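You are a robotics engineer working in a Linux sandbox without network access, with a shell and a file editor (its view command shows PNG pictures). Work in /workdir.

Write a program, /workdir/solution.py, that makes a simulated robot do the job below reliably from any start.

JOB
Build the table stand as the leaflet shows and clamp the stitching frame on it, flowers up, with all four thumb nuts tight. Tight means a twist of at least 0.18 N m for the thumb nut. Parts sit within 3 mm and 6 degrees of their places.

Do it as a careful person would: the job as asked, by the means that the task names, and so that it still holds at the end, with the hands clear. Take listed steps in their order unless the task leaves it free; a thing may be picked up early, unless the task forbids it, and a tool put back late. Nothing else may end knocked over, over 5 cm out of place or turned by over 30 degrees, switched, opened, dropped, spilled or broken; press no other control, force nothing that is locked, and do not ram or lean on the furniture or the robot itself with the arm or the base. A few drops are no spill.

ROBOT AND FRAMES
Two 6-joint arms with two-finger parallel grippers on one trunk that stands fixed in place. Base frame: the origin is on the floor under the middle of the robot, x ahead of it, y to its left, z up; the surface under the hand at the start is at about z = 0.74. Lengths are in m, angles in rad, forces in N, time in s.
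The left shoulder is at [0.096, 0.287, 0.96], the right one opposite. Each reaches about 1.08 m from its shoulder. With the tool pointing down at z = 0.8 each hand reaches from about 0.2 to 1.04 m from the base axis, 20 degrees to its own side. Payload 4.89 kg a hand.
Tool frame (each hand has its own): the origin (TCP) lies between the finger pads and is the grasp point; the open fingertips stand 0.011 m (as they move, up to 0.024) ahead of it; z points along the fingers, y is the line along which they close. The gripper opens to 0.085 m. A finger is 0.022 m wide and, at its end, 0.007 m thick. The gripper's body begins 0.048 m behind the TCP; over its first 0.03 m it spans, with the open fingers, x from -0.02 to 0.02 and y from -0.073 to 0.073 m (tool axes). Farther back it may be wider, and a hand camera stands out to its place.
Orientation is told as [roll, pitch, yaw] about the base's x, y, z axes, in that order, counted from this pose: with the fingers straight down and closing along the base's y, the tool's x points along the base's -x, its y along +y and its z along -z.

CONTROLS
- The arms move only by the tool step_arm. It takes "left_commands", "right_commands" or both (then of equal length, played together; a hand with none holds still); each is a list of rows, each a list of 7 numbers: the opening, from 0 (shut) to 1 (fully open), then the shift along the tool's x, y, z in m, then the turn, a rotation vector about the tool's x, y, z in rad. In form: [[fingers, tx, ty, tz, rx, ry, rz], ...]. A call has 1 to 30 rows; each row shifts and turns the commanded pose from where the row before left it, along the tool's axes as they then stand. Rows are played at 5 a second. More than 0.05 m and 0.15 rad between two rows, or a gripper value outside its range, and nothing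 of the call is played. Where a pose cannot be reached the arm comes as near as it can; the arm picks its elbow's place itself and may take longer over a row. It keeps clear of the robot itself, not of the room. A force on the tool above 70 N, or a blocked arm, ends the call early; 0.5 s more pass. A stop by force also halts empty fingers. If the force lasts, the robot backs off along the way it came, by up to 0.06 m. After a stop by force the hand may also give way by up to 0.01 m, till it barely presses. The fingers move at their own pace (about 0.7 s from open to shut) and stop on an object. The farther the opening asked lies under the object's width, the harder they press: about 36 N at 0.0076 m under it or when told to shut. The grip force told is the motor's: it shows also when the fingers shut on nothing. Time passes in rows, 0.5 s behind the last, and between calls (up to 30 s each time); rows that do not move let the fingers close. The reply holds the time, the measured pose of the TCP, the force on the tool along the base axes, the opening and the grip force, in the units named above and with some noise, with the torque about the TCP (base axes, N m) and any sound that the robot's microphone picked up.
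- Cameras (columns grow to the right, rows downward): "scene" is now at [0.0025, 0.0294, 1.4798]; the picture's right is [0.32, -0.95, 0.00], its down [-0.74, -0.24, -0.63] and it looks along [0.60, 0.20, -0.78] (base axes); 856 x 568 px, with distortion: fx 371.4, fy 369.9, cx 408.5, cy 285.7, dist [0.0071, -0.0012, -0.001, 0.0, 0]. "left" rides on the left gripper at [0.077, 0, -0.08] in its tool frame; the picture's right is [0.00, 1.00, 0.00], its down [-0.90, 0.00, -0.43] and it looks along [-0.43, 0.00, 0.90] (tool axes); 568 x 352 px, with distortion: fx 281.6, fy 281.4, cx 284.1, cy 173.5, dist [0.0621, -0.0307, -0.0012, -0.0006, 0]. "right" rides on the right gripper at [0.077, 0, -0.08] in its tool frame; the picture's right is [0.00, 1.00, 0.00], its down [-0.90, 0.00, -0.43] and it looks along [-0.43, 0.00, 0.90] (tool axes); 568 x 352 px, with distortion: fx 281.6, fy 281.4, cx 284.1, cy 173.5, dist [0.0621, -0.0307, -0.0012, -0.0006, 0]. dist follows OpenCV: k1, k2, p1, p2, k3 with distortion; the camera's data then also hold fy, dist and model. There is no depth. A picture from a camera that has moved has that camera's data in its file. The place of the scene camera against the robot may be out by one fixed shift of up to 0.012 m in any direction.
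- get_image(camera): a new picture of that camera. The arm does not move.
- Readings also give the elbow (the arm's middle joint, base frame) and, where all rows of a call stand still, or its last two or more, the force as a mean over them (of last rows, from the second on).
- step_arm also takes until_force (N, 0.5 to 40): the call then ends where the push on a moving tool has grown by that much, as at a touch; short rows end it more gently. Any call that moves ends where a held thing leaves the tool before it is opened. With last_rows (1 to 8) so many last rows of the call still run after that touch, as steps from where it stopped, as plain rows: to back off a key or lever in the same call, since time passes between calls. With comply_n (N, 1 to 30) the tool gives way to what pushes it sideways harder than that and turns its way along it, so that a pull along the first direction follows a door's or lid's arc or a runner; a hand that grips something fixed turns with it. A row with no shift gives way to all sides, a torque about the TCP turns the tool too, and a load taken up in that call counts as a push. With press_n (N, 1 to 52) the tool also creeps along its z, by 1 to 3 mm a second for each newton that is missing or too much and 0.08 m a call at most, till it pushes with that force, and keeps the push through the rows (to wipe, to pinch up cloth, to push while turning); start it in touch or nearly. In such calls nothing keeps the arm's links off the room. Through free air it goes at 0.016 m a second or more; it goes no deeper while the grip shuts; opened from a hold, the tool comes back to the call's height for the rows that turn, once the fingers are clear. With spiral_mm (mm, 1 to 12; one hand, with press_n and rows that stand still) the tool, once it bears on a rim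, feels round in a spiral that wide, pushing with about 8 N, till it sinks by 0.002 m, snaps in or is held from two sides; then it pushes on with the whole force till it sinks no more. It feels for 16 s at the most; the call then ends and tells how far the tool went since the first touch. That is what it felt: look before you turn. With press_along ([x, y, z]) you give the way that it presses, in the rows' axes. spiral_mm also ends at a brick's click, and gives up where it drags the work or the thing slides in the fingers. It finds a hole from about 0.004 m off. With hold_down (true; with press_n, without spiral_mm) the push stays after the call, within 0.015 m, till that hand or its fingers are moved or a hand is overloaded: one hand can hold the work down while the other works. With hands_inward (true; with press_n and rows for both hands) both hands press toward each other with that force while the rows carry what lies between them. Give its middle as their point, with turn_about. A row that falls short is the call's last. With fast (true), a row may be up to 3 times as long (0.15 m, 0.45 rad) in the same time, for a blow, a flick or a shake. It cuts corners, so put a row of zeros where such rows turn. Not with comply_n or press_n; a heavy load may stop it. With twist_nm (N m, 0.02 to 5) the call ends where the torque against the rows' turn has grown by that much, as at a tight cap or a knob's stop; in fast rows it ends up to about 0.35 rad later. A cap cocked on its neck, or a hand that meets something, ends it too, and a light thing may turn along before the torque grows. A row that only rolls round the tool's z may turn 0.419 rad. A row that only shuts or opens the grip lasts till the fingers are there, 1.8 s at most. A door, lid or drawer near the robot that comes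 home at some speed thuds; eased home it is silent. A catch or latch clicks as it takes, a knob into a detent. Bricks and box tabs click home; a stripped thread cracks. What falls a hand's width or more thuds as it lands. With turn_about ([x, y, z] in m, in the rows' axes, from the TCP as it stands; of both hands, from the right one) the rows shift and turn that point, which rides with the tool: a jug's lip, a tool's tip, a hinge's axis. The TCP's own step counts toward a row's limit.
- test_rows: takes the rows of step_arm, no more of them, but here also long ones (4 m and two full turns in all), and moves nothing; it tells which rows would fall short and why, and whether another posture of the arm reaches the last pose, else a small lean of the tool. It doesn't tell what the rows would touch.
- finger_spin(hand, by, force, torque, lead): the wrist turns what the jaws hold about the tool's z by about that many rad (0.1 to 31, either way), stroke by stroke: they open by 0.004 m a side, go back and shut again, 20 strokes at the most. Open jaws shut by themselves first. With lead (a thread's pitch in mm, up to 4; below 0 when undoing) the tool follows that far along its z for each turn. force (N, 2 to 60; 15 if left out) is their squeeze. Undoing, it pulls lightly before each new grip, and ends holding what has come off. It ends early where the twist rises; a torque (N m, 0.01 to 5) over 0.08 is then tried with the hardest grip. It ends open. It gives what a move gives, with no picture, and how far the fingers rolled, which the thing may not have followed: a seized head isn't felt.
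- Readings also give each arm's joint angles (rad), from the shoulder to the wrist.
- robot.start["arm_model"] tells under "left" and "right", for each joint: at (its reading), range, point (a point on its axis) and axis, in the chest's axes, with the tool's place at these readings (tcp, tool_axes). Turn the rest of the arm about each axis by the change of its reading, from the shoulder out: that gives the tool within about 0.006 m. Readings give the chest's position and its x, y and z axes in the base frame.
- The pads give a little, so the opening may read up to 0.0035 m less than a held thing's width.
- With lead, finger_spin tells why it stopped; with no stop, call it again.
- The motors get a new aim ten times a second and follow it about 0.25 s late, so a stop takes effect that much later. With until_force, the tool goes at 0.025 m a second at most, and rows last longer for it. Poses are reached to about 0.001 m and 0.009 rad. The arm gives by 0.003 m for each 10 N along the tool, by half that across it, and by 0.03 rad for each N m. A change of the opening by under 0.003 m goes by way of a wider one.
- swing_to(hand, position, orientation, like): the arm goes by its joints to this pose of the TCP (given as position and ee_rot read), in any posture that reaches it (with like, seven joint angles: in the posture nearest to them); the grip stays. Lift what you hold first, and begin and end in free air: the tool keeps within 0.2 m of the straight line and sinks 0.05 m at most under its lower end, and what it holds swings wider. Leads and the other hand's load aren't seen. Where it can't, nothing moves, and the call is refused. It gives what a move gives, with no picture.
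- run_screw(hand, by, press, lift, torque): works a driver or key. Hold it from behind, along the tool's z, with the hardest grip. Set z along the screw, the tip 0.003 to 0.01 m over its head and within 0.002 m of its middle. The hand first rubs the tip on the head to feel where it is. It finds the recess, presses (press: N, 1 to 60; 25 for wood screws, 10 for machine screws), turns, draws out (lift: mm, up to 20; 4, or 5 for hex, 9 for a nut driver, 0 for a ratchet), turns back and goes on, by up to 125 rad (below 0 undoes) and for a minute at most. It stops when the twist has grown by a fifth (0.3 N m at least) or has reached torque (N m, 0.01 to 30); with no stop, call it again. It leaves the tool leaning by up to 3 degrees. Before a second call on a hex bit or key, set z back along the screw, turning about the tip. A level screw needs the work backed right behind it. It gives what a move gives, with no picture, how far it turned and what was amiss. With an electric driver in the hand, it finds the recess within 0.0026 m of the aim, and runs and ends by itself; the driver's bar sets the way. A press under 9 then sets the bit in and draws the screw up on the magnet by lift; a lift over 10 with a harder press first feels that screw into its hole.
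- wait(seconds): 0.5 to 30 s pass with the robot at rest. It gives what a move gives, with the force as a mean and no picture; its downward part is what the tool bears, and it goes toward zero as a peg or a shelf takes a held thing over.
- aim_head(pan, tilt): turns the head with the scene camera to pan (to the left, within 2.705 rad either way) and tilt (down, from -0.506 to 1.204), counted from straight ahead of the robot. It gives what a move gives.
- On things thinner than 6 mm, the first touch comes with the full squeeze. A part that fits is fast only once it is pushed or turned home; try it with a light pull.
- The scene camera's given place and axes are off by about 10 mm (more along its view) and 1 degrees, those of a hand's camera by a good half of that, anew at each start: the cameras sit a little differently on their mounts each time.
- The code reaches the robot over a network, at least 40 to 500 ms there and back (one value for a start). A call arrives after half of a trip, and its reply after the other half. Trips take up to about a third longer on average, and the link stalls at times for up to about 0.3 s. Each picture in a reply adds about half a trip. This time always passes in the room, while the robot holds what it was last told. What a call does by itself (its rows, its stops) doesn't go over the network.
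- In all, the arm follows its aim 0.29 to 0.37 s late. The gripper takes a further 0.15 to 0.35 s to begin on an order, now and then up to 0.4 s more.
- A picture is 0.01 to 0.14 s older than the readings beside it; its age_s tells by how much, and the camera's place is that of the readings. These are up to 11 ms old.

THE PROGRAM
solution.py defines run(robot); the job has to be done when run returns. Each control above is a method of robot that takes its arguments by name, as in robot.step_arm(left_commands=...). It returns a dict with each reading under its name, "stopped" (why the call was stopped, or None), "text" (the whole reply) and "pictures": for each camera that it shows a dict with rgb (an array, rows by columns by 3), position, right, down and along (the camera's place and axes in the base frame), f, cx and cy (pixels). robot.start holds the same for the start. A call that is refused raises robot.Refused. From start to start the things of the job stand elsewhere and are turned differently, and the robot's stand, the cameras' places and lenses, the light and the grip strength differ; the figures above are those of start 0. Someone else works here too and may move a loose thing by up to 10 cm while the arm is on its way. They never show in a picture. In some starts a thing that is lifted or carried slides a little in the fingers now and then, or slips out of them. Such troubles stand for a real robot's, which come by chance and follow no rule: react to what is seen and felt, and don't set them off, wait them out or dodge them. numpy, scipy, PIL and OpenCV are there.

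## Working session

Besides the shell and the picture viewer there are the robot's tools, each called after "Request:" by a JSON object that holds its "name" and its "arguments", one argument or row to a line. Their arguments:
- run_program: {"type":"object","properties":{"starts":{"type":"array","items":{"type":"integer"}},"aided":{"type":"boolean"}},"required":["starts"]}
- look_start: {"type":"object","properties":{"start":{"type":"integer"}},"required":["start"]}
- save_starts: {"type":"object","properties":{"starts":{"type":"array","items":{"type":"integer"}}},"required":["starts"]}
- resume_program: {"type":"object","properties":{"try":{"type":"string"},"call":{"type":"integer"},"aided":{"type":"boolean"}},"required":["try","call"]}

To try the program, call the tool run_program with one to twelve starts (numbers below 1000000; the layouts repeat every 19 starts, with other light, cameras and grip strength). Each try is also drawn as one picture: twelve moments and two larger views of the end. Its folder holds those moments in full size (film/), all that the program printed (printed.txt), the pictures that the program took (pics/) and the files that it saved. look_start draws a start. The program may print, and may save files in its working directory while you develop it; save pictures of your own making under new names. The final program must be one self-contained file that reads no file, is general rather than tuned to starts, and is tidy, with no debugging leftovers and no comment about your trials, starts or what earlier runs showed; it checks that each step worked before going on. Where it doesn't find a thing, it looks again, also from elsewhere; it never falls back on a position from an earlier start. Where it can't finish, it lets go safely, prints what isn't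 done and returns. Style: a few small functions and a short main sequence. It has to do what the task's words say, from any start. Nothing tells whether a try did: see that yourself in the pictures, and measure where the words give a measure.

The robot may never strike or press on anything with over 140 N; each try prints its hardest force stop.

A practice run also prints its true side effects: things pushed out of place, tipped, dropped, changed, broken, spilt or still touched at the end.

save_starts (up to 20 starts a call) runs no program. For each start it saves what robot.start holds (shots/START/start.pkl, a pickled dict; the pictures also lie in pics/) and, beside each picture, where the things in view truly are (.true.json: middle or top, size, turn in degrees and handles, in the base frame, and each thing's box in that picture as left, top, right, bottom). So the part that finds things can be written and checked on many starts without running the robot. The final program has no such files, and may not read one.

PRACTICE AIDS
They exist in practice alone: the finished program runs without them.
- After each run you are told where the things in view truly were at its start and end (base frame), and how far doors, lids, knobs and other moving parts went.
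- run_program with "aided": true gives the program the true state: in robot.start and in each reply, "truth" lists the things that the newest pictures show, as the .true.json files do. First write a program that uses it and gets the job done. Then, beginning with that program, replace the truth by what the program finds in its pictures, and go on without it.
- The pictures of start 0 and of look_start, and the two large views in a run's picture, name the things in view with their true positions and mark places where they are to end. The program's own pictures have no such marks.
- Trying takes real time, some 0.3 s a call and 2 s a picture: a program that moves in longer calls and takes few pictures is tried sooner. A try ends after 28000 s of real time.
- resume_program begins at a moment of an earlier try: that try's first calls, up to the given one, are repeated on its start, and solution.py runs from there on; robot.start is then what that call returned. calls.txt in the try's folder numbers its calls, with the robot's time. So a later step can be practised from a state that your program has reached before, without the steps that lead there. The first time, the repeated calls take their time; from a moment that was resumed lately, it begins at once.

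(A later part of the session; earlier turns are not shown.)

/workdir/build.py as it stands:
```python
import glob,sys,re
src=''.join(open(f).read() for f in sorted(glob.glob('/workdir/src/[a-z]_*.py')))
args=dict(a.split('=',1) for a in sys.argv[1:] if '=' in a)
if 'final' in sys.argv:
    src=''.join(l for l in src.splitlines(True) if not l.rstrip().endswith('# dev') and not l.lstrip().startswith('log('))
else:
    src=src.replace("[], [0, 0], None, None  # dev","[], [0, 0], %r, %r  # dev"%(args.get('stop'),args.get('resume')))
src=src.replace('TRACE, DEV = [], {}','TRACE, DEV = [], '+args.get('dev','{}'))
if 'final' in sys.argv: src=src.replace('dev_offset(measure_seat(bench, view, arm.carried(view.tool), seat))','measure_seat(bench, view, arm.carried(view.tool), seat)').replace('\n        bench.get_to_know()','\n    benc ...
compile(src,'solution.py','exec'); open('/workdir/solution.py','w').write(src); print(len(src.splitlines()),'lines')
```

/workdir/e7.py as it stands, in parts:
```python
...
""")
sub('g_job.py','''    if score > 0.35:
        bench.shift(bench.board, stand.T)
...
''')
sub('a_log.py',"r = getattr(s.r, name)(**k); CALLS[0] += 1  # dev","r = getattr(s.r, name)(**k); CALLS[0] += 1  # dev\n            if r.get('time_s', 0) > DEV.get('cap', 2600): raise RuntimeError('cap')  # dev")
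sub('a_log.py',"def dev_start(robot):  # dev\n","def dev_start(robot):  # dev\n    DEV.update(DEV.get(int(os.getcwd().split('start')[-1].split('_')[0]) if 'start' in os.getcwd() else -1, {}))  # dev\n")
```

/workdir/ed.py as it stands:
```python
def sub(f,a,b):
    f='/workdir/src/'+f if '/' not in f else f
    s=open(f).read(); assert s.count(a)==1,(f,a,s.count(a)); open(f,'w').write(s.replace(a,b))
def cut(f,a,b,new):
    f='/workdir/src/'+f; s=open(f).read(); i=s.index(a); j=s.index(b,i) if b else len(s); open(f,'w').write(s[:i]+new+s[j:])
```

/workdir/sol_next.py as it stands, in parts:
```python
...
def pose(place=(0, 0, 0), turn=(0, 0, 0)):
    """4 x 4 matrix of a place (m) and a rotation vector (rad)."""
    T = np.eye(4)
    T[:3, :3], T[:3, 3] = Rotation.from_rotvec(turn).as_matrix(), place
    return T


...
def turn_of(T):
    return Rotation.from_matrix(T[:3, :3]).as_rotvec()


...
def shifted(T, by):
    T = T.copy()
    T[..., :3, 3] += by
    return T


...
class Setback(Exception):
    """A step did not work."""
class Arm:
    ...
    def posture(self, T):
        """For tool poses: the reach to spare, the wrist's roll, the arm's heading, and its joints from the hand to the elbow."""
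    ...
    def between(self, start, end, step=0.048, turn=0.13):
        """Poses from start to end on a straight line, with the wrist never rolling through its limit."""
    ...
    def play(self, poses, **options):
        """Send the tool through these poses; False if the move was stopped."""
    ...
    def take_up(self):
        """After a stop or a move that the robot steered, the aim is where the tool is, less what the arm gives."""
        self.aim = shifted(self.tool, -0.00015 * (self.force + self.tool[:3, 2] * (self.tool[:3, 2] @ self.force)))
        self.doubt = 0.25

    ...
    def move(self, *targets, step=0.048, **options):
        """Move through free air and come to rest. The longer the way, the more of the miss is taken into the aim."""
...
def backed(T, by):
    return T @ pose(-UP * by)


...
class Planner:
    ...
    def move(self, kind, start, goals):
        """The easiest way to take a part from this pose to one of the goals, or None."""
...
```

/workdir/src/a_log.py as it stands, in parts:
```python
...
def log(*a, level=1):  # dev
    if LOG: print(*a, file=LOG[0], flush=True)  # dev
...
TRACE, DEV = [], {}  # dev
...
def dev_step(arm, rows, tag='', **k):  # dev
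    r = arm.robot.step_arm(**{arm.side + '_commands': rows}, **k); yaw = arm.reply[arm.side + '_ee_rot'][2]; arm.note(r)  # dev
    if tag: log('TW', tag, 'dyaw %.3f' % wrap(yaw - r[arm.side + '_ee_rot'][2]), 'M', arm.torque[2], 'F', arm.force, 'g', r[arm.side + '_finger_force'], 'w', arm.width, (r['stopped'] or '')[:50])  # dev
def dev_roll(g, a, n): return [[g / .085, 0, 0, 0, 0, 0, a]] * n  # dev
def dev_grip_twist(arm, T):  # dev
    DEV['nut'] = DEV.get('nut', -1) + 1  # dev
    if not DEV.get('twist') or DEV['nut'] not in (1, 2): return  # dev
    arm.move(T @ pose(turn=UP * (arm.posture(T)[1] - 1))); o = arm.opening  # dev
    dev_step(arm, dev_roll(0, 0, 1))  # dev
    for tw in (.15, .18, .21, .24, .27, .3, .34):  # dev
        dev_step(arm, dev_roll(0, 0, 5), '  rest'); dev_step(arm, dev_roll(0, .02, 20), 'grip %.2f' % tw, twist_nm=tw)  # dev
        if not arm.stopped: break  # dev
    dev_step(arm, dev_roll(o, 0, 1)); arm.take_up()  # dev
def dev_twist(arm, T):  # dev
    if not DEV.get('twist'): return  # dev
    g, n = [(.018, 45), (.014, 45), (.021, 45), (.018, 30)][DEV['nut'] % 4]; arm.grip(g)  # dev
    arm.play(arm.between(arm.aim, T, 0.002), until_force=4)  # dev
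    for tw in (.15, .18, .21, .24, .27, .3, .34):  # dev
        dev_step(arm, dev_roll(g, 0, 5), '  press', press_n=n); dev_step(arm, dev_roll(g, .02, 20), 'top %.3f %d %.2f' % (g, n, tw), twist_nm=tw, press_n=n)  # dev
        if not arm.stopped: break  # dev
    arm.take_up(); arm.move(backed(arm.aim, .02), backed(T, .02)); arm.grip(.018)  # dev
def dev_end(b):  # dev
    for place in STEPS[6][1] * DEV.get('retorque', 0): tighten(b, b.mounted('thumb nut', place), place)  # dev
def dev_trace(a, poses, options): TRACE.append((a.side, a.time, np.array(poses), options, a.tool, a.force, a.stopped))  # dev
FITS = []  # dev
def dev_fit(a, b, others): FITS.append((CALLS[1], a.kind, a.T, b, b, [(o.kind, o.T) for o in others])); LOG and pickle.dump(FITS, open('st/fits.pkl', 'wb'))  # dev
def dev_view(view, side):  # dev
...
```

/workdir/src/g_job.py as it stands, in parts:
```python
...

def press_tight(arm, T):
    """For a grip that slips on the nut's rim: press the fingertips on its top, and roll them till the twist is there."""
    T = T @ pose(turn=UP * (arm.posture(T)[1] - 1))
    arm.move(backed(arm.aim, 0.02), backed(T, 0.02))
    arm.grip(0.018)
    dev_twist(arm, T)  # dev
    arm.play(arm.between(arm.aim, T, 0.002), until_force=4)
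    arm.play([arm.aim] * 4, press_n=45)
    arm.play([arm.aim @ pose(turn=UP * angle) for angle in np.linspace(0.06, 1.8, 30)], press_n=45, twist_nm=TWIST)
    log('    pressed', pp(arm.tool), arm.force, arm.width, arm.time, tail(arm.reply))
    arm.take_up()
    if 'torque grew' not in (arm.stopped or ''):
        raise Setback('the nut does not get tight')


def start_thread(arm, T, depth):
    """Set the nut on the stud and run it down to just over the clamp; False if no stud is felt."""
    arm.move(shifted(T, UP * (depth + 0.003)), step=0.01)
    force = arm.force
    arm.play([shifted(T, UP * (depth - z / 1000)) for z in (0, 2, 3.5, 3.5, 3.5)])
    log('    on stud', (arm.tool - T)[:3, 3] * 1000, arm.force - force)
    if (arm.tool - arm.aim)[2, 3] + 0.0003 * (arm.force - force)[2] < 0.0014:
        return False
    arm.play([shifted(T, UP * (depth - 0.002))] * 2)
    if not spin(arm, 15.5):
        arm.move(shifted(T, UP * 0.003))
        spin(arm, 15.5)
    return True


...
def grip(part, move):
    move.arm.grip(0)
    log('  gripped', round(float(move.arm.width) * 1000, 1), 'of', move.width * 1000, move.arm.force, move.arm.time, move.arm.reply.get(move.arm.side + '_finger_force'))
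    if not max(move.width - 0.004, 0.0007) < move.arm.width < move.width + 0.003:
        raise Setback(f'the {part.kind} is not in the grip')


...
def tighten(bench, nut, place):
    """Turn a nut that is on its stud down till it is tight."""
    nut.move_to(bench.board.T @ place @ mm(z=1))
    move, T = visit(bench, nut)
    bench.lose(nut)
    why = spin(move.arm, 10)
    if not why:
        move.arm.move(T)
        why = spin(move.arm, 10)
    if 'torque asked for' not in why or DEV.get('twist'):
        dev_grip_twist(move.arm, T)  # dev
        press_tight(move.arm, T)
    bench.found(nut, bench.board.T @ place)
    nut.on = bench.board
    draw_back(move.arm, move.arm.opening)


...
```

Request:
{"name": "run_program", "arguments": {
  "starts": [0],
  "aided": true
}}

```text
start 0: the program ran to its end; ended at 19 s after 11 calls; force stops 0; side effects: fs base is still touched; picture: runs/021_start0/film.png
truly, at the start (base frame, m): stand board middle [0.631, 0.26, 0.751], turned -90.0 degrees; stand leg middle [0.7, 0.043, 0.819], turned -93.0 degrees; toe clamp middle [0.435, 0.227, 0.75], turned 1.0 degrees; stand leg middle [0.696, -0.024, 0.819], turned -93.0 degrees; toe clamp middle [0.457, 0.011, 0.75], turned 134.0 degrees; stand leg middle [0.692, -0.09, 0.819], turned -93.0 degrees; toe clamp middle [0.611, 0.064, 0.75], turned 176.0 degrees; stand leg middle [0.689, -0.157, 0.819], turned -93.0 degrees; toe clamp middle [0.443, -0.068, 0.75], turned -149.0 degrees; side bar middle [0.717, 0.621, 0.75], turned 44.0 degrees; side bar middle [0.839, 0.361, 0.75], turned 7.0 degrees; stitching frame middle [0.518, 0.57, 0.747], turned -87.0 degrees; needle dish middle [0.53, -0.08, 0.752], turned 158.0 degrees; pincushion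 middle [0.834, 0.148, 0.762], turned 87.0 degrees; chart post middle [0.781, 0.015, 0.823], turned -90.0 degrees; stitch chart card middle [0.779, -0.12, 0.78], turned -90.0 degrees
truly, at the end (base frame, m): stand board middle [0.631, 0.26, 0.751], turned -90.0 degrees; stand leg middle [0.7, 0.043, 0.819], turned -93.0 degrees; toe clamp middle [0.435, 0.227, 0.75], turned 1.0 degrees; stand leg middle [0.696, -0.024, 0.819], turned -93.0 degrees; toe clamp middle [0.457, 0.011, 0.75], turned 134.0 degrees; stand leg middle [0.692, -0.09, 0.819], turned -93.0 degrees; toe clamp middle [0.611, 0.064, 0.75], turned 176.0 degrees; stand leg middle [0.689, -0.157, 0.819], turned -93.0 degrees; toe clamp middle [0.443, -0.068, 0.75], turned -149.0 degrees; side bar middle [0.717, 0.621, 0.75], turned 44.0 degrees; side bar middle [0.839, 0.361, 0.75], turned 7.0 degrees; stitching frame middle [0.518, 0.57, 0.747], turned -87.0 degrees; needle dish middle [0.53, -0.08, 0.752], turned 158.0 degrees; pincushion middle [0.834, 0.148, 0.762], turned 87.0 degrees; chart post middle [0.781, 0.015, 0.823], turned -90.0 degrees; stitch chart card middle [0.779, -0.12, 0.78], turned -90.0 degrees
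[0.6126, 0.2702, 0.8278] [0.002, 0.0, 0.002] [0.8, -0.5, 0.4] 0.2 None
[0.6117, 0.272, 0.7862] [0.002, 0.0, 0.002] [0.5, -0.5, 1.1] 0.3 stopped in row 13 (left hand): the force on the tool changed by as much as was asked; the commanded pose now lies on the row's line, as far along as the tool got
[0.6126, 0.2712, 0.7848] [-0.002, -0.005, -0.003] [-8.9, -1.3, 40.8] 5.8 None
[0.6136, 0.2717, 0.7858] [-0.007, -0.002, -0.005] [-1.4, 0.3, 4.4] 0.0 stopped in row 2 (left hand): the torque grew by the amount asked; the commanded pose is now the measured one
[0.6136, 0.2715, 0.7853] [-0.003, -0.003, -0.005] [-11.5, 1.2, 43.4] 5.7 None
[0.6147, 0.2711, 0.7859] [-0.004, -0.002, -0.009] [-0.9, 0.3, 4.5] 0.3 stopped in row 2 (left hand): the torque grew by the amount asked; the commanded pose is now the measured one
[0.6146, 0.2708, 0.7856] [0.0, -0.002, -0.009] [-11.3, 0.6, 45.1] 3.9 None
[0.616, 0.271, 0.7862] [-0.002, -0.002, -0.056] [-1.2, -0.2, 4.9] 0.1 stopped in row 3 (left hand): the torque grew by the amount asked; the commanded pose is now the measured one
[0.616, 0.2711, 0.7859] [-0.003, -0.004, -0.056] [-9.8, -0.8, 45.1] 3.3 None
[0.6199, 0.2682, 0.786] [-0.012, -0.01, -0.527] [0.9, -7.4, 43.8] 3.8 None
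[0.6172, 0.2694, 0.7869] [-0.011, -0.004, -0.532] [0.4, 0.1, 0.5] 0.1 stopped in row 3 (left hand): the held thing left the tool; the commanded pose is now the measured one
```

```bash
cd /workdir && cat > e.py <<'E'
from ed import *
cut('g_job.py','def press_tight(','def start_thread(','''def press_tight(arm, T, opening=0.018, press=45, twist=0.24):
    """For a grip that slips on the nut's rim: press the fingertips on its top and roll them; True once the twist is there."""
    T = T @ pose(turn=UP * (arm.posture(T)[1] - 1))
    arm.move(shifted(arm.aim, UP * (0.02 + (T - arm.aim)[2, 3])), backed(T, 0.02))
    arm.grip(opening)
    arm.play(arm.between(arm.aim, T, 0.002), until_force=4)
    touch = arm.tool
    arm.play([arm.aim] * 4, press_n=press)
    log('TW  press', (touch - T)[:3, 3] * 1000, (arm.tool - T)[:3, 3] * 1000, arm.force, arm.width)
    arm.play([shifted(arm.aim, ((touch - arm.tool)[:3, 3] + 0.00015 * arm.force) * (1, 1, 0))] * 3, press_n=press)
    log('TW  eased', (arm.tool - T)[:3, 3] * 1000, arm.force, arm.width, arm.torque)
    arm.play([arm.aim @ pose(turn=UP * angle) for angle in np.linspace(0.03, 0.9, 30)], press_n=press, twist_nm=twist)
    log('TW top', opening, press, twist, 'dyaw %.3f' % turn_of(inv(touch) @ arm.tool)[2], (arm.tool - T)[:3, 3] * 1000, arm.force, arm.width, (arm.stopped or '')[:50])
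    tight = 'torque grew' in (arm.stopped or '')
    arm.take_up()
    arm.play([backed(arm.aim, 0.02)])
    return tight


''')
sub('g_job.py','''    if 'torque asked for' not in why or DEV.get('twist'):
        dev_grip_twist(move.arm, T)  # dev
        press_tight(move.arm, T)
''','''    dev_twist(move.arm, T)  # dev
    if 'torque asked for' not in why and not any(press_tight(move.arm, T) for _ in range(4)):
        raise Setback('the nut does not get tight')
''')
cut('a_log.py','def dev_grip_twist(','def dev_end','''def dev_twist(arm, T):  # dev
    if not DEV.get('twist'): return  # dev
    DEV['nut'] = DEV.get('nut', -1) + 1; o = arm.opening  # dev
    if DEV['nut'] in (1, 2):  # dev
        arm.move(T @ pose(turn=UP * (arm.posture(T)[1] - 1))); dev_step(arm, dev_roll(0, 0, 1))  # dev
        for tw in (.15, .18, .21, .24, .27, .3, .34):  # dev
            dev_step(arm, dev_roll(0, 0, 5), '  rest'); dev_step(arm, dev_roll(0, .02, 20), 'grip %.2f' % tw, twist_nm=tw)  # dev
            if not arm.stopped: break  # dev
        dev_step(arm, dev_roll(o, 0, 1)); arm.take_up()  # dev
    g, n = [(.018, 45), (.014, 45), (.021, 45), (.018, 30)][DEV['nut'] % 4]  # dev
    for tw in (.18, .21, .24, .27, .31, .35):  # dev
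        if not press_tight(arm, T, g, n, tw): break  # dev
''')
E
python e.py; python build.py "dev={'cap':2500,'twist':1}"; python t18.py 0 0 2>&1 | tail -3
```

```text
1633 lines
stop the nut does not get tight
[] 66.09152030944824
```

Request:
{"name": "run_program", "arguments": {
  "starts": [2,48,52,47,44],
  "aided": true
}}

```text
start 2: the program ran to its end; ended at 2216 s after 628 calls; force stops 0; side effects: none; picture: runs/022_start2/film.png
truly, at the start (base frame, m): stand board middle [0.579, 0.267, 0.751], turned -88.0 degrees; stand leg middle [0.599, 0.074, 0.819], turned -91.0 degrees; toe clamp middle [0.387, 0.07, 0.75], turned -11.0 degrees; stand leg middle [0.598, 0.007, 0.819], turned -91.0 degrees; toe clamp middle [0.351, 0.182, 0.75], turned -18.0 degrees; stand leg middle [0.597, -0.059, 0.819], turned -91.0 degrees; toe clamp middle [0.446, -0.057, 0.75], turned -38.0 degrees; stand leg middle [0.596, -0.126, 0.819], turned -91.0 degrees; toe clamp middle [0.441, -0.172, 0.75], turned -77.0 degrees; side bar middle [0.597, 0.577, 0.75], turned -6.0 degrees; side bar middle [0.742, 0.568, 0.75], turned -178.0 degrees; stitching frame middle [0.451, 0.579, 0.747], turned -90.0 degrees; needle dish middle [0.511, 0.054, 0.752], turned -68.0 degrees; pincushion middle [0.365, -0.17, 0.762], turned -13.0 degrees; chart post middle [0.705, 0.006, 0.823], turned -101.0 degrees; stitch chart card middle [0.678, -0.126, 0.78], turned -101.0 degrees
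truly, at the end (base frame, m): stand board middle [0.579, 0.267, 0.751], turned -88.0 degrees; toe clamp middle [0.496, 0.149, 0.878], turned 91.0 degrees; stand leg middle [0.673, 0.385, 0.821], turned -180.0 degrees; toe clamp middle [0.49, 0.379, 0.878], turned 91.0 degrees; stand leg middle [0.485, 0.149, 0.821], turned -180.0 degrees; toe clamp middle [0.668, 0.154, 0.878], turned -88.0 degrees; stand leg middle [0.479, 0.379, 0.821], turned 90.0 degrees; toe clamp middle [0.662, 0.384, 0.878], turned -88.0 degrees; side bar middle [0.582, 0.147, 0.862], turned -88.0 degrees; side bar middle [0.576, 0.386, 0.862], turned 91.0 degrees; stitching frame middle [0.579, 0.267, 0.871], turned -88.0 degrees; needle dish middle [0.466, 0.303, 0.768], turned -88.0 degrees; pincushion middle [0.469, 0.209, 0.771], turned -115.0 degrees; chart post middle [0.701, 0.271, 0.825], turned 92.0 degrees; stitch chart card middle [0.701, 0.271, 0.924], turned 92.0 degrees; thumb nut middle [0.479, 0.379, 0.896], turned 44.0 degrees
the stand is built and the frame is clamped

start 48: the program ran to its end; ended at 2367 s after 688 calls; force stops 0; side effects: none; picture: runs/022_start48/film.png
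truly, at the start (base frame, m): stand board middle [0.675, 0.199, 0.751], turned -89.0 degrees; stand leg middle [0.696, 0.0, 0.819], turned -90.0 degrees; toe clamp middle [0.46, -0.209, 0.75], turned 21.0 degrees; stand leg middle [0.696, -0.067, 0.819], turned -90.0 degrees; toe clamp middle [0.545, -0.104, 0.75], turned 98.0 degrees; stand leg middle [0.696, -0.133, 0.819], turned -90.0 degrees; toe clamp middle [0.622, -0.081, 0.75], turned 88.0 degrees; stand leg middle [0.696, -0.2, 0.819], turned -90.0 degrees; toe clamp middle [0.464, 0.047, 0.75], turned 25.0 degrees; side bar middle [0.868, 0.3, 0.75], turned 179.0 degrees; side bar middle [0.753, 0.59, 0.75], turned -128.0 degrees; stitching frame middle [0.535, 0.532, 0.747], turned -100.0 degrees; needle dish middle [0.561, -0.009, 0.752], turned 19.0 degrees; pincushion middle [0.856, -0.076, 0.762], turned -120.0 degrees; chart post middle [0.782, -0.054, 0.823], turned -93.0 degrees; stitch chart card middle [0.773, -0.189, 0.78], turned -93.0 degrees
truly, at the end (base frame, m): stand board middle [0.675, 0.199, 0.751], turned -89.0 degrees; toe clamp middle [0.586, 0.311, 0.878], turned 91.0 degrees; stand leg middle [0.576, 0.312, 0.821], turned -90.0 degrees; toe clamp middle [0.759, 0.316, 0.878], turned -90.0 degrees; stand leg middle [0.77, 0.316, 0.821], turned -180.0 degrees; toe clamp middle [0.764, 0.085, 0.878], turned -89.0 degrees; stand leg middle [0.581, 0.082, 0.821], turned 0.0 degrees; toe clamp middle [0.592, 0.082, 0.878], turned 90.0 degrees; side bar middle [0.679, 0.079, 0.862], turned -89.0 degrees; side bar middle [0.673, 0.318, 0.862], turned 91.0 degrees; stitching frame middle [0.677, 0.198, 0.871], turned -89.0 degrees; needle dish middle [0.562, 0.237, 0.768], turned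 92.0 degrees; pincushion middle [0.565, 0.141, 0.771], turned 113.0 degrees; chart post middle [0.797, 0.201, 0.825], turned -90.0 degrees; stitch chart card middle [0.798, 0.202, 0.924], turned -90.0 degrees; thumb nut middle [0.576, 0.312, 0.896], turned 124.0 degrees
the stand is built and the frame is clamped

start 52: the program ran to its end; ended at 2178 s after 586 calls; force stops 0; side effects: none; picture: runs/022_start52/film.png
truly, at the start (base frame, m): stand board middle [0.647, 0.269, 0.751], turned -91.0 degrees; stand leg middle [0.693, 0.078, 0.819], turned -90.0 degrees; toe clamp middle [0.856, 0.005, 0.75], turned -122.0 degrees; stand leg middle [0.693, 0.011, 0.819], turned -90.0 degrees; toe clamp middle [0.539, 0.083, 0.75], turned -75.0 degrees; stand leg middle [0.692, -0.055, 0.819], turned -90.0 degrees; toe clamp middle [0.496, -0.1, 0.75], turned 30.0 degrees; stand leg middle [0.692, -0.122, 0.819], turned -90.0 degrees; toe clamp middle [0.553, -0.182, 0.75], turned -160.0 degrees; side bar middle [0.698, 0.6, 0.75], turned 4.0 degrees; side bar middle [0.847, 0.596, 0.75], turned -146.0 degrees; stitching frame middle [0.555, 0.592, 0.747], turned -96.0 degrees; needle dish middle [0.615, -0.022, 0.752], turned -104.0 degrees; pincushion middle [0.897, -0.105, 0.762], turned -162.0 degrees; chart post middle [0.778, 0.031, 0.823], turned -90.0 degrees; stitch chart card middle [0.776, -0.104, 0.78], turned -90.0 degrees
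truly, at the end (base frame, m): stand board middle [0.647, 0.269, 0.751], turned -91.0 degrees; stand leg middle [0.549, 0.155, 0.821], turned 178.0 degrees; toe clamp middle [0.56, 0.155, 0.878], turned 90.0 degrees; stand leg middle [0.552, 0.385, 0.821], turned 88.0 degrees; toe clamp middle [0.562, 0.385, 0.878], turned 89.0 degrees; toe clamp middle [0.732, 0.153, 0.878], turned -91.0 degrees; stand leg middle [0.745, 0.383, 0.821], turned 88.0 degrees; toe clamp middle [0.734, 0.383, 0.878], turned -91.0 degrees; side bar middle [0.649, 0.389, 0.862], turned 89.0 degrees; side bar middle [0.646, 0.149, 0.862], turned -90.0 degrees; stitching frame middle [0.648, 0.269, 0.871], turned -91.0 degrees; needle dish middle [0.536, 0.309, 0.768], turned -91.0 degrees; pincushion middle [0.535, 0.215, 0.771], turned 31.0 degrees; chart post middle [0.769, 0.268, 0.825], turned -91.0 degrees; stitch chart card middle [0.769, 0.268, 0.924], turned 89.0 degrees; thumb nut middle [0.552, 0.385, 0.896], turned -104.0 degrees
the stand is built and the frame is clamped

start 47: the program ran to its end; ended at 2053 s after 594 calls; force stops 0; side effects: none; picture: runs/022_start47/film.png
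truly, at the start (base frame, m): stand board middle [0.581, 0.21, 0.751], turned -90.0 degrees; stand leg middle [0.66, 0.004, 0.819], turned -90.0 degrees; toe clamp middle [0.52, 0.015, 0.75], turned -155.0 degrees; stand leg middle [0.66, -0.063, 0.819], turned -90.0 degrees; toe clamp middle [0.502, -0.098, 0.75], turned -20.0 degrees; stand leg middle [0.659, -0.129, 0.819], turned -90.0 degrees; toe clamp middle [0.444, -0.086, 0.75], turned 177.0 degrees; stand leg middle [0.659, -0.196, 0.819], turned -90.0 degrees; toe clamp middle [0.455, -0.188, 0.75], turned -175.0 degrees; side bar middle [0.769, 0.467, 0.75], turned 179.0 degrees; side bar middle [0.682, 0.565, 0.75], turned -2.0 degrees; stitching frame middle [0.54, 0.518, 0.747], turned -100.0 degrees; needle dish middle [0.582, 0.007, 0.752], turned -94.0 degrees; pincushion middle [0.815, -0.007, 0.762], turned -177.0 degrees; chart post middle [0.731, -0.035, 0.823], turned -90.0 degrees; stitch chart card middle [0.729, -0.17, 0.78], turned -90.0 degrees
truly, at the end (base frame, m): stand board middle [0.581, 0.21, 0.751], turned -90.0 degrees; stand leg middle [0.484, 0.095, 0.821], turned 88.0 degrees; toe clamp middle [0.495, 0.095, 0.878], turned 89.0 degrees; stand leg middle [0.485, 0.325, 0.821], turned 88.0 degrees; toe clamp middle [0.668, 0.325, 0.878], turned -91.0 degrees; toe clamp middle [0.496, 0.325, 0.878], turned 90.0 degrees; stand leg middle [0.679, 0.325, 0.821], turned 89.0 degrees; toe clamp middle [0.668, 0.095, 0.878], turned -89.0 degrees; side bar middle [0.582, 0.09, 0.862], turned -90.0 degrees; side bar middle [0.582, 0.33, 0.862], turned 90.0 degrees; stitching frame middle [0.582, 0.21, 0.871], turned -90.0 degrees; needle dish middle [0.469, 0.251, 0.768], turned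 90.0 degrees; pincushion middle [0.469, 0.155, 0.771], turned -5.0 degrees; chart post middle [0.703, 0.21, 0.825], turned -90.0 degrees; stitch chart card middle [0.702, 0.211, 0.924], turned 90.0 degrees; thumb nut middle [0.484, 0.095, 0.896], turned 22.0 degrees
the stand is built and the frame is clamped

start 44: the program ran to its end; ended at 1940 s after 593 calls; force stops 0; side effects: none; picture: runs/022_start44/film.png
truly, at the start (base frame, m): stand board middle [0.581, 0.21, 0.751], turned -90.0 degrees; stand leg middle [0.649, -0.005, 0.819], turned -89.0 degrees; toe clamp middle [0.485, 0.02, 0.75], turned 125.0 degrees; stand leg middle [0.65, -0.072, 0.819], turned -89.0 degrees; toe clamp middle [0.557, -0.098, 0.75], turned -81.0 degrees; stand leg middle [0.652, -0.138, 0.819], turned -89.0 degrees; toe clamp middle [0.483, -0.139, 0.75], turned -100.0 degrees; stand leg middle [0.654, -0.205, 0.819], turned -89.0 degrees; toe clamp middle [0.579, -0.244, 0.75], turned -85.0 degrees; side bar middle [0.633, 0.52, 0.75], turned 0.0 degrees; side bar middle [0.782, 0.448, 0.75], turned 169.0 degrees; stitching frame middle [0.486, 0.538, 0.747], turned -85.0 degrees; needle dish middle [0.566, -0.011, 0.752], turned -66.0 degrees; pincushion middle [0.801, -0.081, 0.762], turned -136.0 degrees; chart post middle [0.731, -0.035, 0.823], turned -90.0 degrees; stitch chart card middle [0.729, -0.17, 0.78], turned -90.0 degrees
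truly, at the end (base frame, m): stand board middle [0.581, 0.21, 0.751], turned -90.0 degrees; stand leg middle [0.679, 0.325, 0.821], turned 179.0 degrees; toe clamp middle [0.495, 0.326, 0.878], turned 90.0 degrees; stand leg middle [0.485, 0.095, 0.821], turned 89.0 degrees; toe clamp middle [0.495, 0.094, 0.878], turned 90.0 degrees; toe clamp middle [0.668, 0.095, 0.878], turned -89.0 degrees; stand leg middle [0.484, 0.325, 0.821], turned 179.0 degrees; toe clamp middle [0.668, 0.325, 0.878], turned -90.0 degrees; side bar middle [0.582, 0.329, 0.862], turned 90.0 degrees; side bar middle [0.582, 0.09, 0.862], turned -90.0 degrees; stitching frame middle [0.582, 0.209, 0.871], turned -90.0 degrees; needle dish middle [0.47, 0.25, 0.768], turned 90.0 degrees; pincushion middle [0.469, 0.155, 0.771], turned 120.0 degrees; chart post middle [0.703, 0.21, 0.825], turned -90.0 degrees; stitch chart card middle [0.704, 0.209, 0.924], turned 90.0 degrees; thumb nut middle [0.678, 0.095, 0.896], turned -139.0 degrees
the stand is built and the frame is clamped
```

```bash
cd /workdir; for s in 2 48 52 47 44; do echo "== $s"; grep -E "^TW (top|grip)|  spin.*stopped|SETBACK|TEXT" runs/022_start$s/log.txt | sed -E "s/.*fingers rolled/rolled/; s/stopped in //; s/\(left hand\): //; s/\(right hand\): //; s/the torque grew.*/STOP/; s/ M [-0-9.]+ F.* w [0-9.]+//; s/ +/ /g; s/'//g" | cut -c1-120; done
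```

```text
== 2
SETBACK the toe clamp is not in the grip
TW top 0.018 45 0.18 dyaw 0.004 [ 1.06 0.15 10.48] [1. 0.1 4.3] 0.0169 row 2 STOP
TW top 0.018 45 0.21 dyaw 0.018 [ 0.56 0.05 10.58] [-1.4 -0.1 4.4] 0.0169 row 3 STOP
TW top 0.018 45 0.24 dyaw 0.032 [ 0.36 0.15 10.28] [-0.2 -0.5 3.4] 0.0171 row 3 STOP
TW top 0.018 45 0.27 dyaw 0.000 [-0.44 0.55 10.58] [-1.3 0.1 2.9] 0.0151 row 2 STOP
TW top 0.018 45 0.31 dyaw 0.058 [ 1.36 0.35 10.28] [ 1. -0.7 4.6] 0.0175 row 3 STOP
TW top 0.018 45 0.35 dyaw 0.023 [ 0.16 0.25 10.38] [-0.2 0.2 2.8] 0.017 row 3 STOP
TW top 0.018 45 0.24 dyaw 0.026 [ 1.26 0.15 10.48] [-0.4 -0.8 3.6] 0.0171 row 3 STOP
rolled: 5.411, strokes: 4, stopped: it turns too hard, or the strokes slip, at about 0.22 N m]
TW grip 0.15 dyaw 0.016 row 3 STOP
TW grip 0.18 dyaw 0.023 row 3 STOP
TW grip 0.21 dyaw 0.391 
TW top 0.014 45 0.18 dyaw -0.000 [ 1.13 -0.47 10.48] [-0.1 -0.1 2.5] 0.0137 row 2 STOP
TW top 0.014 45 0.21 dyaw 0.008 [ 0.93 0.63 10.68] [0.2 0.7 4.4] 0.0138 row 3 STOP
TW top 0.014 45 0.24 dyaw 0.009 [ 1.33 0.53 10.68] [0.4 0.3 3.9] 0.0133 row 2 STOP
TW top 0.014 45 0.27 dyaw 0.007 [ 1.73 0.23 10.38] [0.2 0.2 2.8] 0.0138 row 2 STOP
TW top 0.014 45 0.31 dyaw 0.010 [ 1.13 0.43 10.28] [-0.2 -0.5 4.1] 0.0139 row 3 STOP
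TW top 0.014 45 0.35 dyaw 0.037 [ 1.03 0.43 10.38] [-1.7 -0.7 4.2] 0.014 row 3 STOP
TW top 0.018 45 0.24 dyaw 0.080 [ 2.43 1.93 10.48] [1.1 0.2 4. ] 0.0178 row 4 STOP
rolled: 6.964, strokes: 6, stopped: it turns too hard, or the strokes slip, at about 0.24 N m]
TW grip 0.15 dyaw 0.012 row 3 STOP
TW grip 0.18 dyaw 0.016 row 3 STOP
TW grip 0.21 dyaw 0.025 row 3 STOP
TW grip 0.24 dyaw 0.398 
TW top 0.021 45 0.18 dyaw 0.001 [ 1.27 -0.02 10.68] [ 0.2 -0.5 3.5] 0.018 row 2 STOP
TW top 0.021 45 0.21 dyaw 0.046 [ 0.77 -0.32 10.18] [0.2 0.3 3.9] 0.0195 row 3 STOP
TW top 0.021 45 0.24 dyaw 0.176 [ 0.77 -0.22 10.28] [-1.1 0.7 4.4] 0.0194 row 8 STOP
TW top 0.021 45 0.27 dyaw 0.105 [ 1.77 0.68 10.28] [0.3 0.5 2.7] 0.0195 row 6 STOP
TW top 0.021 45 0.31 dyaw 0.210 [ 1.27 0.18 10.28] [0.3 0.1 4. ] 0.0195 row 9 STOP
TW top 0.021 45 0.35 dyaw 0.200 [ 0.17 -0.72 10.28] [0.3 0.5 5. ] 0.0197 row 8 STOP
TW top 0.018 45 0.24 dyaw 0.007 [ 0.77 0.18 10.58] [0.1 1. 3.7] 0.0171 row 3 STOP
TW top 0.018 30 0.18 dyaw 0.004 [ 1.46 0.28 10.58] [ 0.5 -0.3 3.5] 0.017 row 2 STOP
TW top 0.018 30 0.21 dyaw 0.012 [ 1.46 -0.22 10.38] [0.5 1.3 1.8] 0.0176 row 3 STOP
TW top 0.018 30 0.24 dyaw 0.072 [ 0.16 -0.12 10.28] [0. 0.3 2.5] 0.0182 row 4 STOP
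TW top 0.018 30 0.27 dyaw 0.096 [ 0.56 0.48 10.28] [ 0.8 -0.8 2.7] 0.0178 row 5 STOP
TW top 0.018 30 0.31 dyaw 0.890 [-1.24 0.28 10.38] [-7.1 -0.4 30. ] 0.0182 
TW top 0.018 45 0.24 dyaw 0.002 [ 1.16 -0.32 10.58] [-0.9 0.2 4.7] 0.0168 row 2 STOP
== 48
SETBACK the leg slipped out
SETBACK the side bar slipped out
TW top 0.018 45 0.18 dyaw 0.002 [ 0.63 0.16 10.12] [0.6 0.2 4.3] 0.0167 row 2 STOP
TW top 0.018 45 0.21 dyaw 0.005 [ 1.63 0.56 10.12] [-0.5 -0.3 4.4] 0.0171 row 2 STOP
TW top 0.018 45 0.24 dyaw 0.104 [ 2.13 0.16 10.12] [2.2 1.4 4.1] 0.0177 row 5 STOP
TW top 0.018 45 0.27 dyaw 0.011 [ 0.43 0.36 10.32] [-2.1 0.8 2.7] 0.0122 row 3 STOP
TW top 0.018 45 0.31 dyaw 0.098 [ 4.43 -4.74 -9.78] [-4.2 0.3 5.1] 0.0582 row 5 the held thing left 
TW top 0.018 45 0.24 dyaw 0.193 [ 6.13 -3.24 -8.28] [-3.4 2.1 5.9] 0.0503 row 9 the held thing left 
TW top 0.018 45 0.24 dyaw 0.002 [ 1.43 0.96 10.42] [1.4 0.2 4.2] 0.0169 row 2 STOP
rolled: 7.191, strokes: 5, stopped: the twist at the wrist rose to the torque asked for]
TW grip 0.15 dyaw 0.089 row 6 STOP
TW grip 0.18 dyaw 0.058 row 4 STOP
TW grip 0.21 dyaw 0.382 row 20 STOP
TW grip 0.24 dyaw 0.395 
TW top 0.014 45 0.18 dyaw 0.002 [ 1.17 -0.96 10.22] [-0.4 0.4 5.7] 0.0125 row 2 STOP
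TW top 0.014 45 0.21 dyaw -0.002 [ 1.37 0.44 10.32] [1. 1.3 3.6] 0.0138 row 2 STOP
TW top 0.014 45 0.24 dyaw -0.002 [ 1.77 0.54 10.32] [2. 0.6 4.9] 0.0138 row 2 STOP
TW top 0.014 45 0.27 dyaw 0.003 [ 1.77 0.24 10.32] [1.6 0.5 5. ] 0.0135 row 2 STOP
TW top 0.014 45 0.31 dyaw 0.010 [ 0.87 0.54 10.32] [-0.4 -0.3 5.3] 0.0137 row 2 STOP
TW top 0.014 45 0.35 dyaw 0.014 [ 0.77 0.04 10.32] [ 0.7 -0.7 3.9] 0.0137 row 3 STOP
rolled: 4.049, strokes: 4, stopped: the twist at the wrist rose to the torque asked for]
TW grip 0.15 dyaw 0.012 row 3 STOP
TW grip 0.18 dyaw 0.016 row 3 STOP
TW grip 0.21 dyaw 0.320 row 17 STOP
TW grip 0.24 dyaw 0.058 row 4 STOP
TW grip 0.27 dyaw 0.392 
TW top 0.021 45 0.18 dyaw 0.061 [ -0.45 -0.74 -22.08] [ 2.2 -3.8 4.7] 0.0719 row 3 the held thing left 
SETBACK the left arm was stopped: row 3 the held thing left the tool; the commanded pose is now the measured one
rolled: 3.63, strokes: 4, stopped: it turns too hard, or the strokes slip, at about 0.25 N m]
TW top 0.018 30 0.18 dyaw 0.013 [ 1.61 0.72 10.02] [0.3 0.6 0.6] 0.0179 row 2 STOP
TW top 0.018 30 0.21 dyaw 0.085 [ 1.51 0.32 10.02] [-0.2 0.7 1.5] 0.0181 row 4 STOP
TW top 0.018 30 0.24 dyaw 0.100 [ 0.51 -1.08 9.92] [ 0.1 -1.1 2.1] 0.018 row 5 STOP
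TW top 0.018 30 0.27 dyaw 0.303 [-1.59 -1.48 10.02] [-1. -0.3 3.8] 0.0179 row 11 STOP
TW top 0.018 30 0.31 dyaw 0.892 [-1.29 1.12 10.22] [-5.3 3. 31.4] 0.0089 
TW top 0.018 45 0.24 dyaw -0.002 [ 1.01 -0.88 10.22] [1.9 0.9 2.8] 0.0176 row 2 STOP
rolled: 3.63, strokes: 4, stopped: it turns too hard, or the strokes slip, at about 0.25 N m]
TW top 0.018 45 0.18 dyaw 0.002 [ 1.24 0.19 10.22] [0.3 0.3 6. ] 0.0156 row 2 STOP
TW top 0.018 45 0.21 dyaw -0.001 [ 0.54 -0.21 10.22] [0.7 0.6 6.6] 0.017 row 2 STOP
TW top 0.018 45 0.24 dyaw 0.002 [ 2.84 0.69 10.02] [0.5 0.4 5.8] 0.0163 row 2 STOP
TW top 0.018 45 0.27 dyaw -0.001 [-0.16 -0.41 10.22] [1.5 0.5 5.4] 0.0164 row 2 STOP
TW top 0.018 45 0.31 dyaw 0.008 [ 0.24 0.29 10.22] [0.3 1.4 5.3] 0.0085 row 3 STOP
TW top 0.018 45 0.35 dyaw 0.099 [ 1.74 -0.81 10.22] [ 1.7 -0.5 5.1] 0.018 row 5 the held thing left 
TW top 0.018 45 0.24 dyaw 0.009 [ 0.94 0.29 10.12] [0.6 0.4 5.4] 0.0175 row 3 STOP
== 52
TW top 0.018 45 0.18 dyaw 0.008 [ 0.24 0.54 10.42] [-1.2 -0.5 3.6] 0.0181 row 2 STOP
TW top 0.018 45 0.21 dyaw 0.005 [ 0.64 0.14 10.62] [-0.7 -0.4 3.6] 0.0178 row 3 STOP
TW top 0.018 45 0.24 dyaw 0.026 [ 0.54 -0.26 10.62] [-2.6 -1.2 3.9] 0.0178 row 3 STOP
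TW top 0.018 45 0.27 dyaw 0.068 [ 0.44 -0.16 10.52] [-0.9 -0.7 5.1] 0.0176 row 4 STOP
TW top 0.018 45 0.31 dyaw 0.897 [ 3.74 -2.66 8.42] [ 5.4 -6.9 43.8] 0.0244 
TW top 0.018 45 0.24 dyaw 0.012 [ 0.44 -0.66 10.62] [-1.4 -1. 2.8] 0.0177 row 3 STOP
TW grip 0.15 dyaw 0.202 row 11 STOP
TW grip 0.18 dyaw 0.016 row 3 STOP
TW grip 0.21 dyaw 0.026 row 4 STOP
TW grip 0.24 dyaw 0.388 row 20 STOP
TW grip 0.27 dyaw 0.402 
TW top 0.014 45 0.18 dyaw 0.002 [ 0.56 0.25 10.62] [-2. -0.1 4. ] 0.0141 row 2 STOP
TW top 0.014 45 0.21 dyaw 0.002 [ 0.26 0.25 10.82] [-2.2 -0.3 3.7] 0.0141 row 2 STOP
TW top 0.014 45 0.24 dyaw 0.008 [ 1.46 0.45 10.72] [-2.9 -0.2 4.1] 0.0139 row 2 STOP
TW top 0.014 45 0.27 dyaw 0.010 [ 1.46 0.25 10.82] [-2.1 -0.4 3.9] 0.0144 row 3 STOP
TW top 0.014 45 0.31 dyaw 0.035 [ 0.56 -0.05 10.82] [-2.5 -0.3 3.9] 0.0141 row 3 STOP
TW top 0.014 45 0.35 dyaw 0.894 [ 3.06 -1.95 9.82] [ 3.4 -6. 46.9] 0.0174 
TW top 0.018 45 0.24 dyaw 0.007 [ 1.56 -0.15 10.52] [-0.2 -0.5 4.4] 0.017 row 3 STOP
rolled: 5.934, strokes: 5, stopped: the twist at the wrist rose to the torque asked for]
TW grip 0.15 dyaw 0.013 row 3 STOP
TW grip 0.18 dyaw 0.316 row 17 STOP
TW grip 0.21 dyaw 0.022 row 3 STOP
TW grip 0.24 dyaw 0.392 
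TW top 0.021 45 0.18 dyaw 0.009 [ 0.05 -0.44 10.42] [-2.1 -0.3 5.6] 0.0207 row 3 STOP
TW top 0.021 45 0.21 dyaw 0.024 [-0.05 -0.24 10.42] [-2.6 -0.2 6.2] 0.0203 row 3 STOP
TW top 0.021 45 0.24 dyaw 0.005 [ 0.35 -0.04 10.22] [-1.6 -1.3 4.9] 0.0205 row 3 STOP
TW top 0.021 45 0.27 dyaw 0.056 [-0.15 -0.84 10.22] [-2.1 0.3 5.8] 0.0203 row 3 STOP
TW top 0.021 45 0.31 dyaw 0.144 [-0.15 -0.24 10.32] [-1.6 -0.2 5. ] 0.0201 row 7 STOP
TW top 0.021 45 0.35 dyaw 0.251 [-0.65 -0.14 10.32] [-0.3 -0.7 4.2] 0.0201 row 10 STOP
rolled: 4.765, strokes: 4, stopped: the twist at the wrist rose to the torque asked for]
TW top 0.018 30 0.18 dyaw 0.005 [ 0.62 0.91 10.42] [-1.2 -1.1 3.3] 0.0182 row 2 STOP
TW top 0.018 30 0.21 dyaw 0.072 [-0.28 -0.09 10.52] [-1.9 -0.7 4.2] 0.0186 row 4 STOP
TW top 0.018 30 0.24 dyaw 0.890 [-0.08 -0.89 9.92] [-2. -3.8 30. ] 0.0195 
== 47
SETBACK the left arm was stopped: row 3 the force on the tool changed by as much as was asked; the commanded pose now li
rolled: 5.149, strokes: 5, stopped: the twist at the wrist rose to the torque asked for]
TW top 0.018 45 0.18 dyaw 0.005 [ 1.07 0.16 11.1 ] [-1.2 -0.5 2.4] 0.0172 row 3 STOP
TW top 0.018 45 0.21 dyaw 0.005 [ 0.97 -0.44 10.9 ] [-0.7 -0.5 3.4] 0.0171 row 2 STOP
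TW top 0.018 45 0.24 dyaw 0.013 [ 1.57 0.16 11.1 ] [-2. -0.9 4.3] 0.017 row 3 STOP
TW top 0.018 45 0.27 dyaw 0.053 [-0.13 0.26 11. ] [-2.5 -0.9 2.7] 0.0177 row 3 STOP
TW top 0.018 45 0.31 dyaw 0.076 [ 0.57 0.56 11. ] [-1.2 -1.3 2.5] 0.0176 row 4 STOP
TW top 0.018 45 0.35 dyaw 0.897 [ 2.07 -3.44 8.6 ] [-0.6 -8. 46.2] 0.0249 
rolled: 7.173, strokes: 5, stopped: the twist at the wrist rose to the torque asked for]
TW grip 0.15 dyaw 0.040 row 4 STOP
TW grip 0.18 dyaw 0.026 row 3 STOP
TW grip 0.21 dyaw 0.028 row 4 STOP
TW grip 0.24 dyaw 0.033 row 4 STOP
TW grip 0.27 dyaw 0.396 
TW top 0.014 45 0.18 dyaw -0.002 [ 1.93 -1.14 11. ] [-0.4 -0.6 4.1] 0.0136 row 2 STOP
TW top 0.014 45 0.21 dyaw -0.001 [ 0.73 -0.54 11.2 ] [ 0.8 -0.1 2.8] 0.0139 row 2 STOP
TW top 0.014 45 0.24 dyaw 0.002 [ 1.53 0.46 11. ] [-1.1 0.5 3.1] 0.014 row 2 STOP
TW top 0.014 45 0.27 dyaw 0.009 [ 1.43 -0.54 11.3 ] [-0.6 -0.5 3.4] 0.0138 row 3 STOP
TW top 0.014 45 0.31 dyaw 0.008 [ 1.33 0.56 11. ] [-2. -1.2 4.5] 0.0139 row 3 STOP
TW top 0.014 45 0.35 dyaw 0.042 [ 0.63 -0.04 11.1 ] [-0.6 -0.9 2.6] 0.0139 row 3 STOP
rolled: 5.253, strokes: 4, stopped: the twist at the wrist rose to the torque asked for]
TW grip 0.15 dyaw 0.013 row 3 STOP
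TW grip 0.18 dyaw 0.014 row 3 STOP
TW grip 0.21 dyaw 0.006 row 3 STOP
TW grip 0.24 dyaw 0.399 
TW top 0.021 45 0.18 dyaw 0.012 [ 0.58 -0.05 10.8 ] [-1.5 -0.7 2.9] 0.0203 row 3 STOP
TW top 0.021 45 0.21 dyaw 0.014 [-0.32 -0.85 10.9 ] [-1. 0.7 3.4] 0.0204 row 3 STOP
TW top 0.021 45 0.24 dyaw 0.051 [ 0.88 -0.15 10.5 ] [-0.1 -0.1 2.7] 0.0205 row 3 STOP
TW top 0.021 45 0.27 dyaw 0.009 [ 0.98 -0.55 10.7 ] [0.4 0.3 2.7] 0.0205 row 3 STOP
TW top 0.021 45 0.31 dyaw 0.106 [ 0.68 -0.05 10.7 ] [0.4 0.5 3.7] 0.0204 row 5 STOP
TW top 0.021 45 0.35 dyaw 0.779 [ 1.18 0.65 10.7 ] [-1.3 0.1 3.5] 0.02 row 27 STOP
rolled: 5.585, strokes: 4, stopped: the twist at the wrist rose to the torque asked for]
TW top 0.018 30 0.18 dyaw 0.021 [ 0.43 -0.37 10.8 ] [0.6 0. 2.2] 0.0178 row 3 STOP
TW top 0.018 30 0.21 dyaw 0.007 [ 0.73 0.63 10.9 ] [-0.4 0. 2.8] 0.0187 row 2 STOP
TW top 0.018 30 0.24 dyaw 0.868 [ 0.13 0.93 11.1 ] [ 0.8 -0.2 2.1] 0.0184 row 30 STOP
TW top 0.018 30 0.27 dyaw 0.512 [-1.17 0.13 11. ] [0.6 0.3 2.8] 0.018 row 19 STOP
TW top 0.018 30 0.31 dyaw 0.894 [-0.57 0.63 10.5 ] [-2.4 -0.8 29.5] 0.0191 
== 44
rolled: 5.131, strokes: 4, stopped: the twist at the wrist rose to the torque asked for]
TW top 0.018 45 0.18 dyaw -0.000 [ 0.07 0.37 11.63] [ 0. -0.3 2.7] 0.017 row 2 STOP
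TW top 0.018 45 0.21 dyaw -0.000 [ 0.97 -0.33 11.53] [0.5 0.1 3.1] 0.0171 row 2 STOP
TW top 0.018 45 0.24 dyaw 0.016 [ 1.87 -0.43 11.63] [0.2 0. 2.5] 0.0172 row 3 STOP
TW top 0.018 45 0.27 dyaw 0.040 [ 0.87 0.27 11.63] [ 1.5 -1.3 2.3] 0.0172 row 3 STOP
TW top 0.018 45 0.31 dyaw 0.208 [ 1.07 -0.13 11.63] [ 1.7 -0.3 2.5] 0.0172 row 9 STOP
TW top 0.018 45 0.35 dyaw 0.891 [-0.23 -3.63 10.23] [-4.8 -6.2 44.9] 0.0201 
rolled: 5.393, strokes: 4, stopped: the twist at the wrist rose to the torque asked for]
TW grip 0.15 dyaw 0.025 row 4 STOP
TW grip 0.18 dyaw 0.024 row 3 STOP
TW grip 0.21 dyaw 0.122 row 9 STOP
TW grip 0.24 dyaw 0.030 row 4 STOP
TW grip 0.27 dyaw 0.018 row 4 STOP
TW grip 0.30 dyaw 0.022 row 4 STOP
TW grip 0.34 dyaw 0.029 row 4 STOP
TW top 0.014 45 0.18 dyaw -0.002 [ 1.67 -0.65 11.73] [-0.9 -0.1 2.4] 0.0136 row 2 STOP
TW top 0.014 45 0.21 dyaw 0.000 [ 0.57 -0.15 11.63] [-0.6 -0.2 2.7] 0.0134 row 2 STOP
TW top 0.014 45 0.24 dyaw 0.003 [ 0.87 -0.55 11.73] [-1.1 -1.2 3. ] 0.0137 row 2 STOP
TW top 0.014 45 0.27 dyaw 0.009 [ 1.07 0.45 11.73] [0.7 0.6 2.5] 0.0136 row 3 STOP
TW top 0.014 45 0.31 dyaw 0.007 [ 1.07 -0.05 11.63] [0.3 0.9 2.1] 0.0137 row 3 STOP
TW top 0.014 45 0.35 dyaw 0.046 [ 1.37 0.15 11.53] [1.1 0.1 0.3] 0.0137 row 3 STOP
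rolled: 5.131, strokes: 4, stopped: the twist at the wrist rose to the torque asked for]
TW grip 0.15 dyaw 0.082 row 5 STOP
TW grip 0.18 dyaw 0.030 row 4 STOP
TW grip 0.21 dyaw 0.022 row 3 STOP
TW grip 0.24 dyaw 0.015 row 3 STOP
TW grip 0.27 dyaw 0.019 row 3 STOP
TW grip 0.30 dyaw 0.014 row 3 STOP
TW grip 0.34 dyaw 0.020 row 3 STOP
TW top 0.021 45 0.18 dyaw 0.022 [ 1.37 0.33 11.33] [-1.3 0.3 5.1] 0.0208 row 3 STOP
TW top 0.021 45 0.21 dyaw 0.010 [ 0.97 -0.27 11.23] [-0.7 -0.7 4. ] 0.0201 row 3 STOP
TW top 0.021 45 0.24 dyaw 0.015 [ 0.97 -0.67 11.33] [ 1.4 -0.2 3.3] 0.0203 row 3 STOP
TW top 0.021 45 0.27 dyaw 0.078 [ 0.37 -0.87 11.33] [0.6 0.5 4.1] 0.0204 row 4 STOP
TW top 0.021 45 0.31 dyaw 0.098 [ 0.37 -0.87 11.13] [-1.2 -0.1 3.4] 0.0204 row 5 STOP
TW top 0.021 45 0.35 dyaw 0.241 [-1.23 -0.87 11.33] [ 0.6 -0.9 4.4] 0.0205 row 11 STOP
rolled: 5.306, strokes: 4, stopped: the twist at the wrist rose to the torque asked for]
TW top 0.018 30 0.18 dyaw 0.009 [ 0.26 0.37 11.63] [0.4 0.8 2.5] 0.0176 row 3 STOP
TW top 0.018 30 0.21 dyaw 0.061 [ 0.96 -0.13 11.53] [ 0.2 -0.6 2.2] 0.0176 row 3 STOP
TW top 0.018 30 0.24 dyaw 0.334 [-1.14 -1.63 11.43] [-0.1 0.2 1.3] 0.0177 row 14 STOP
TW top 0.018 30 0.27 dyaw 0.896 [-0.74 -0.63 10.43] [-5.2 -3.3 27.2] 0.0188 
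```

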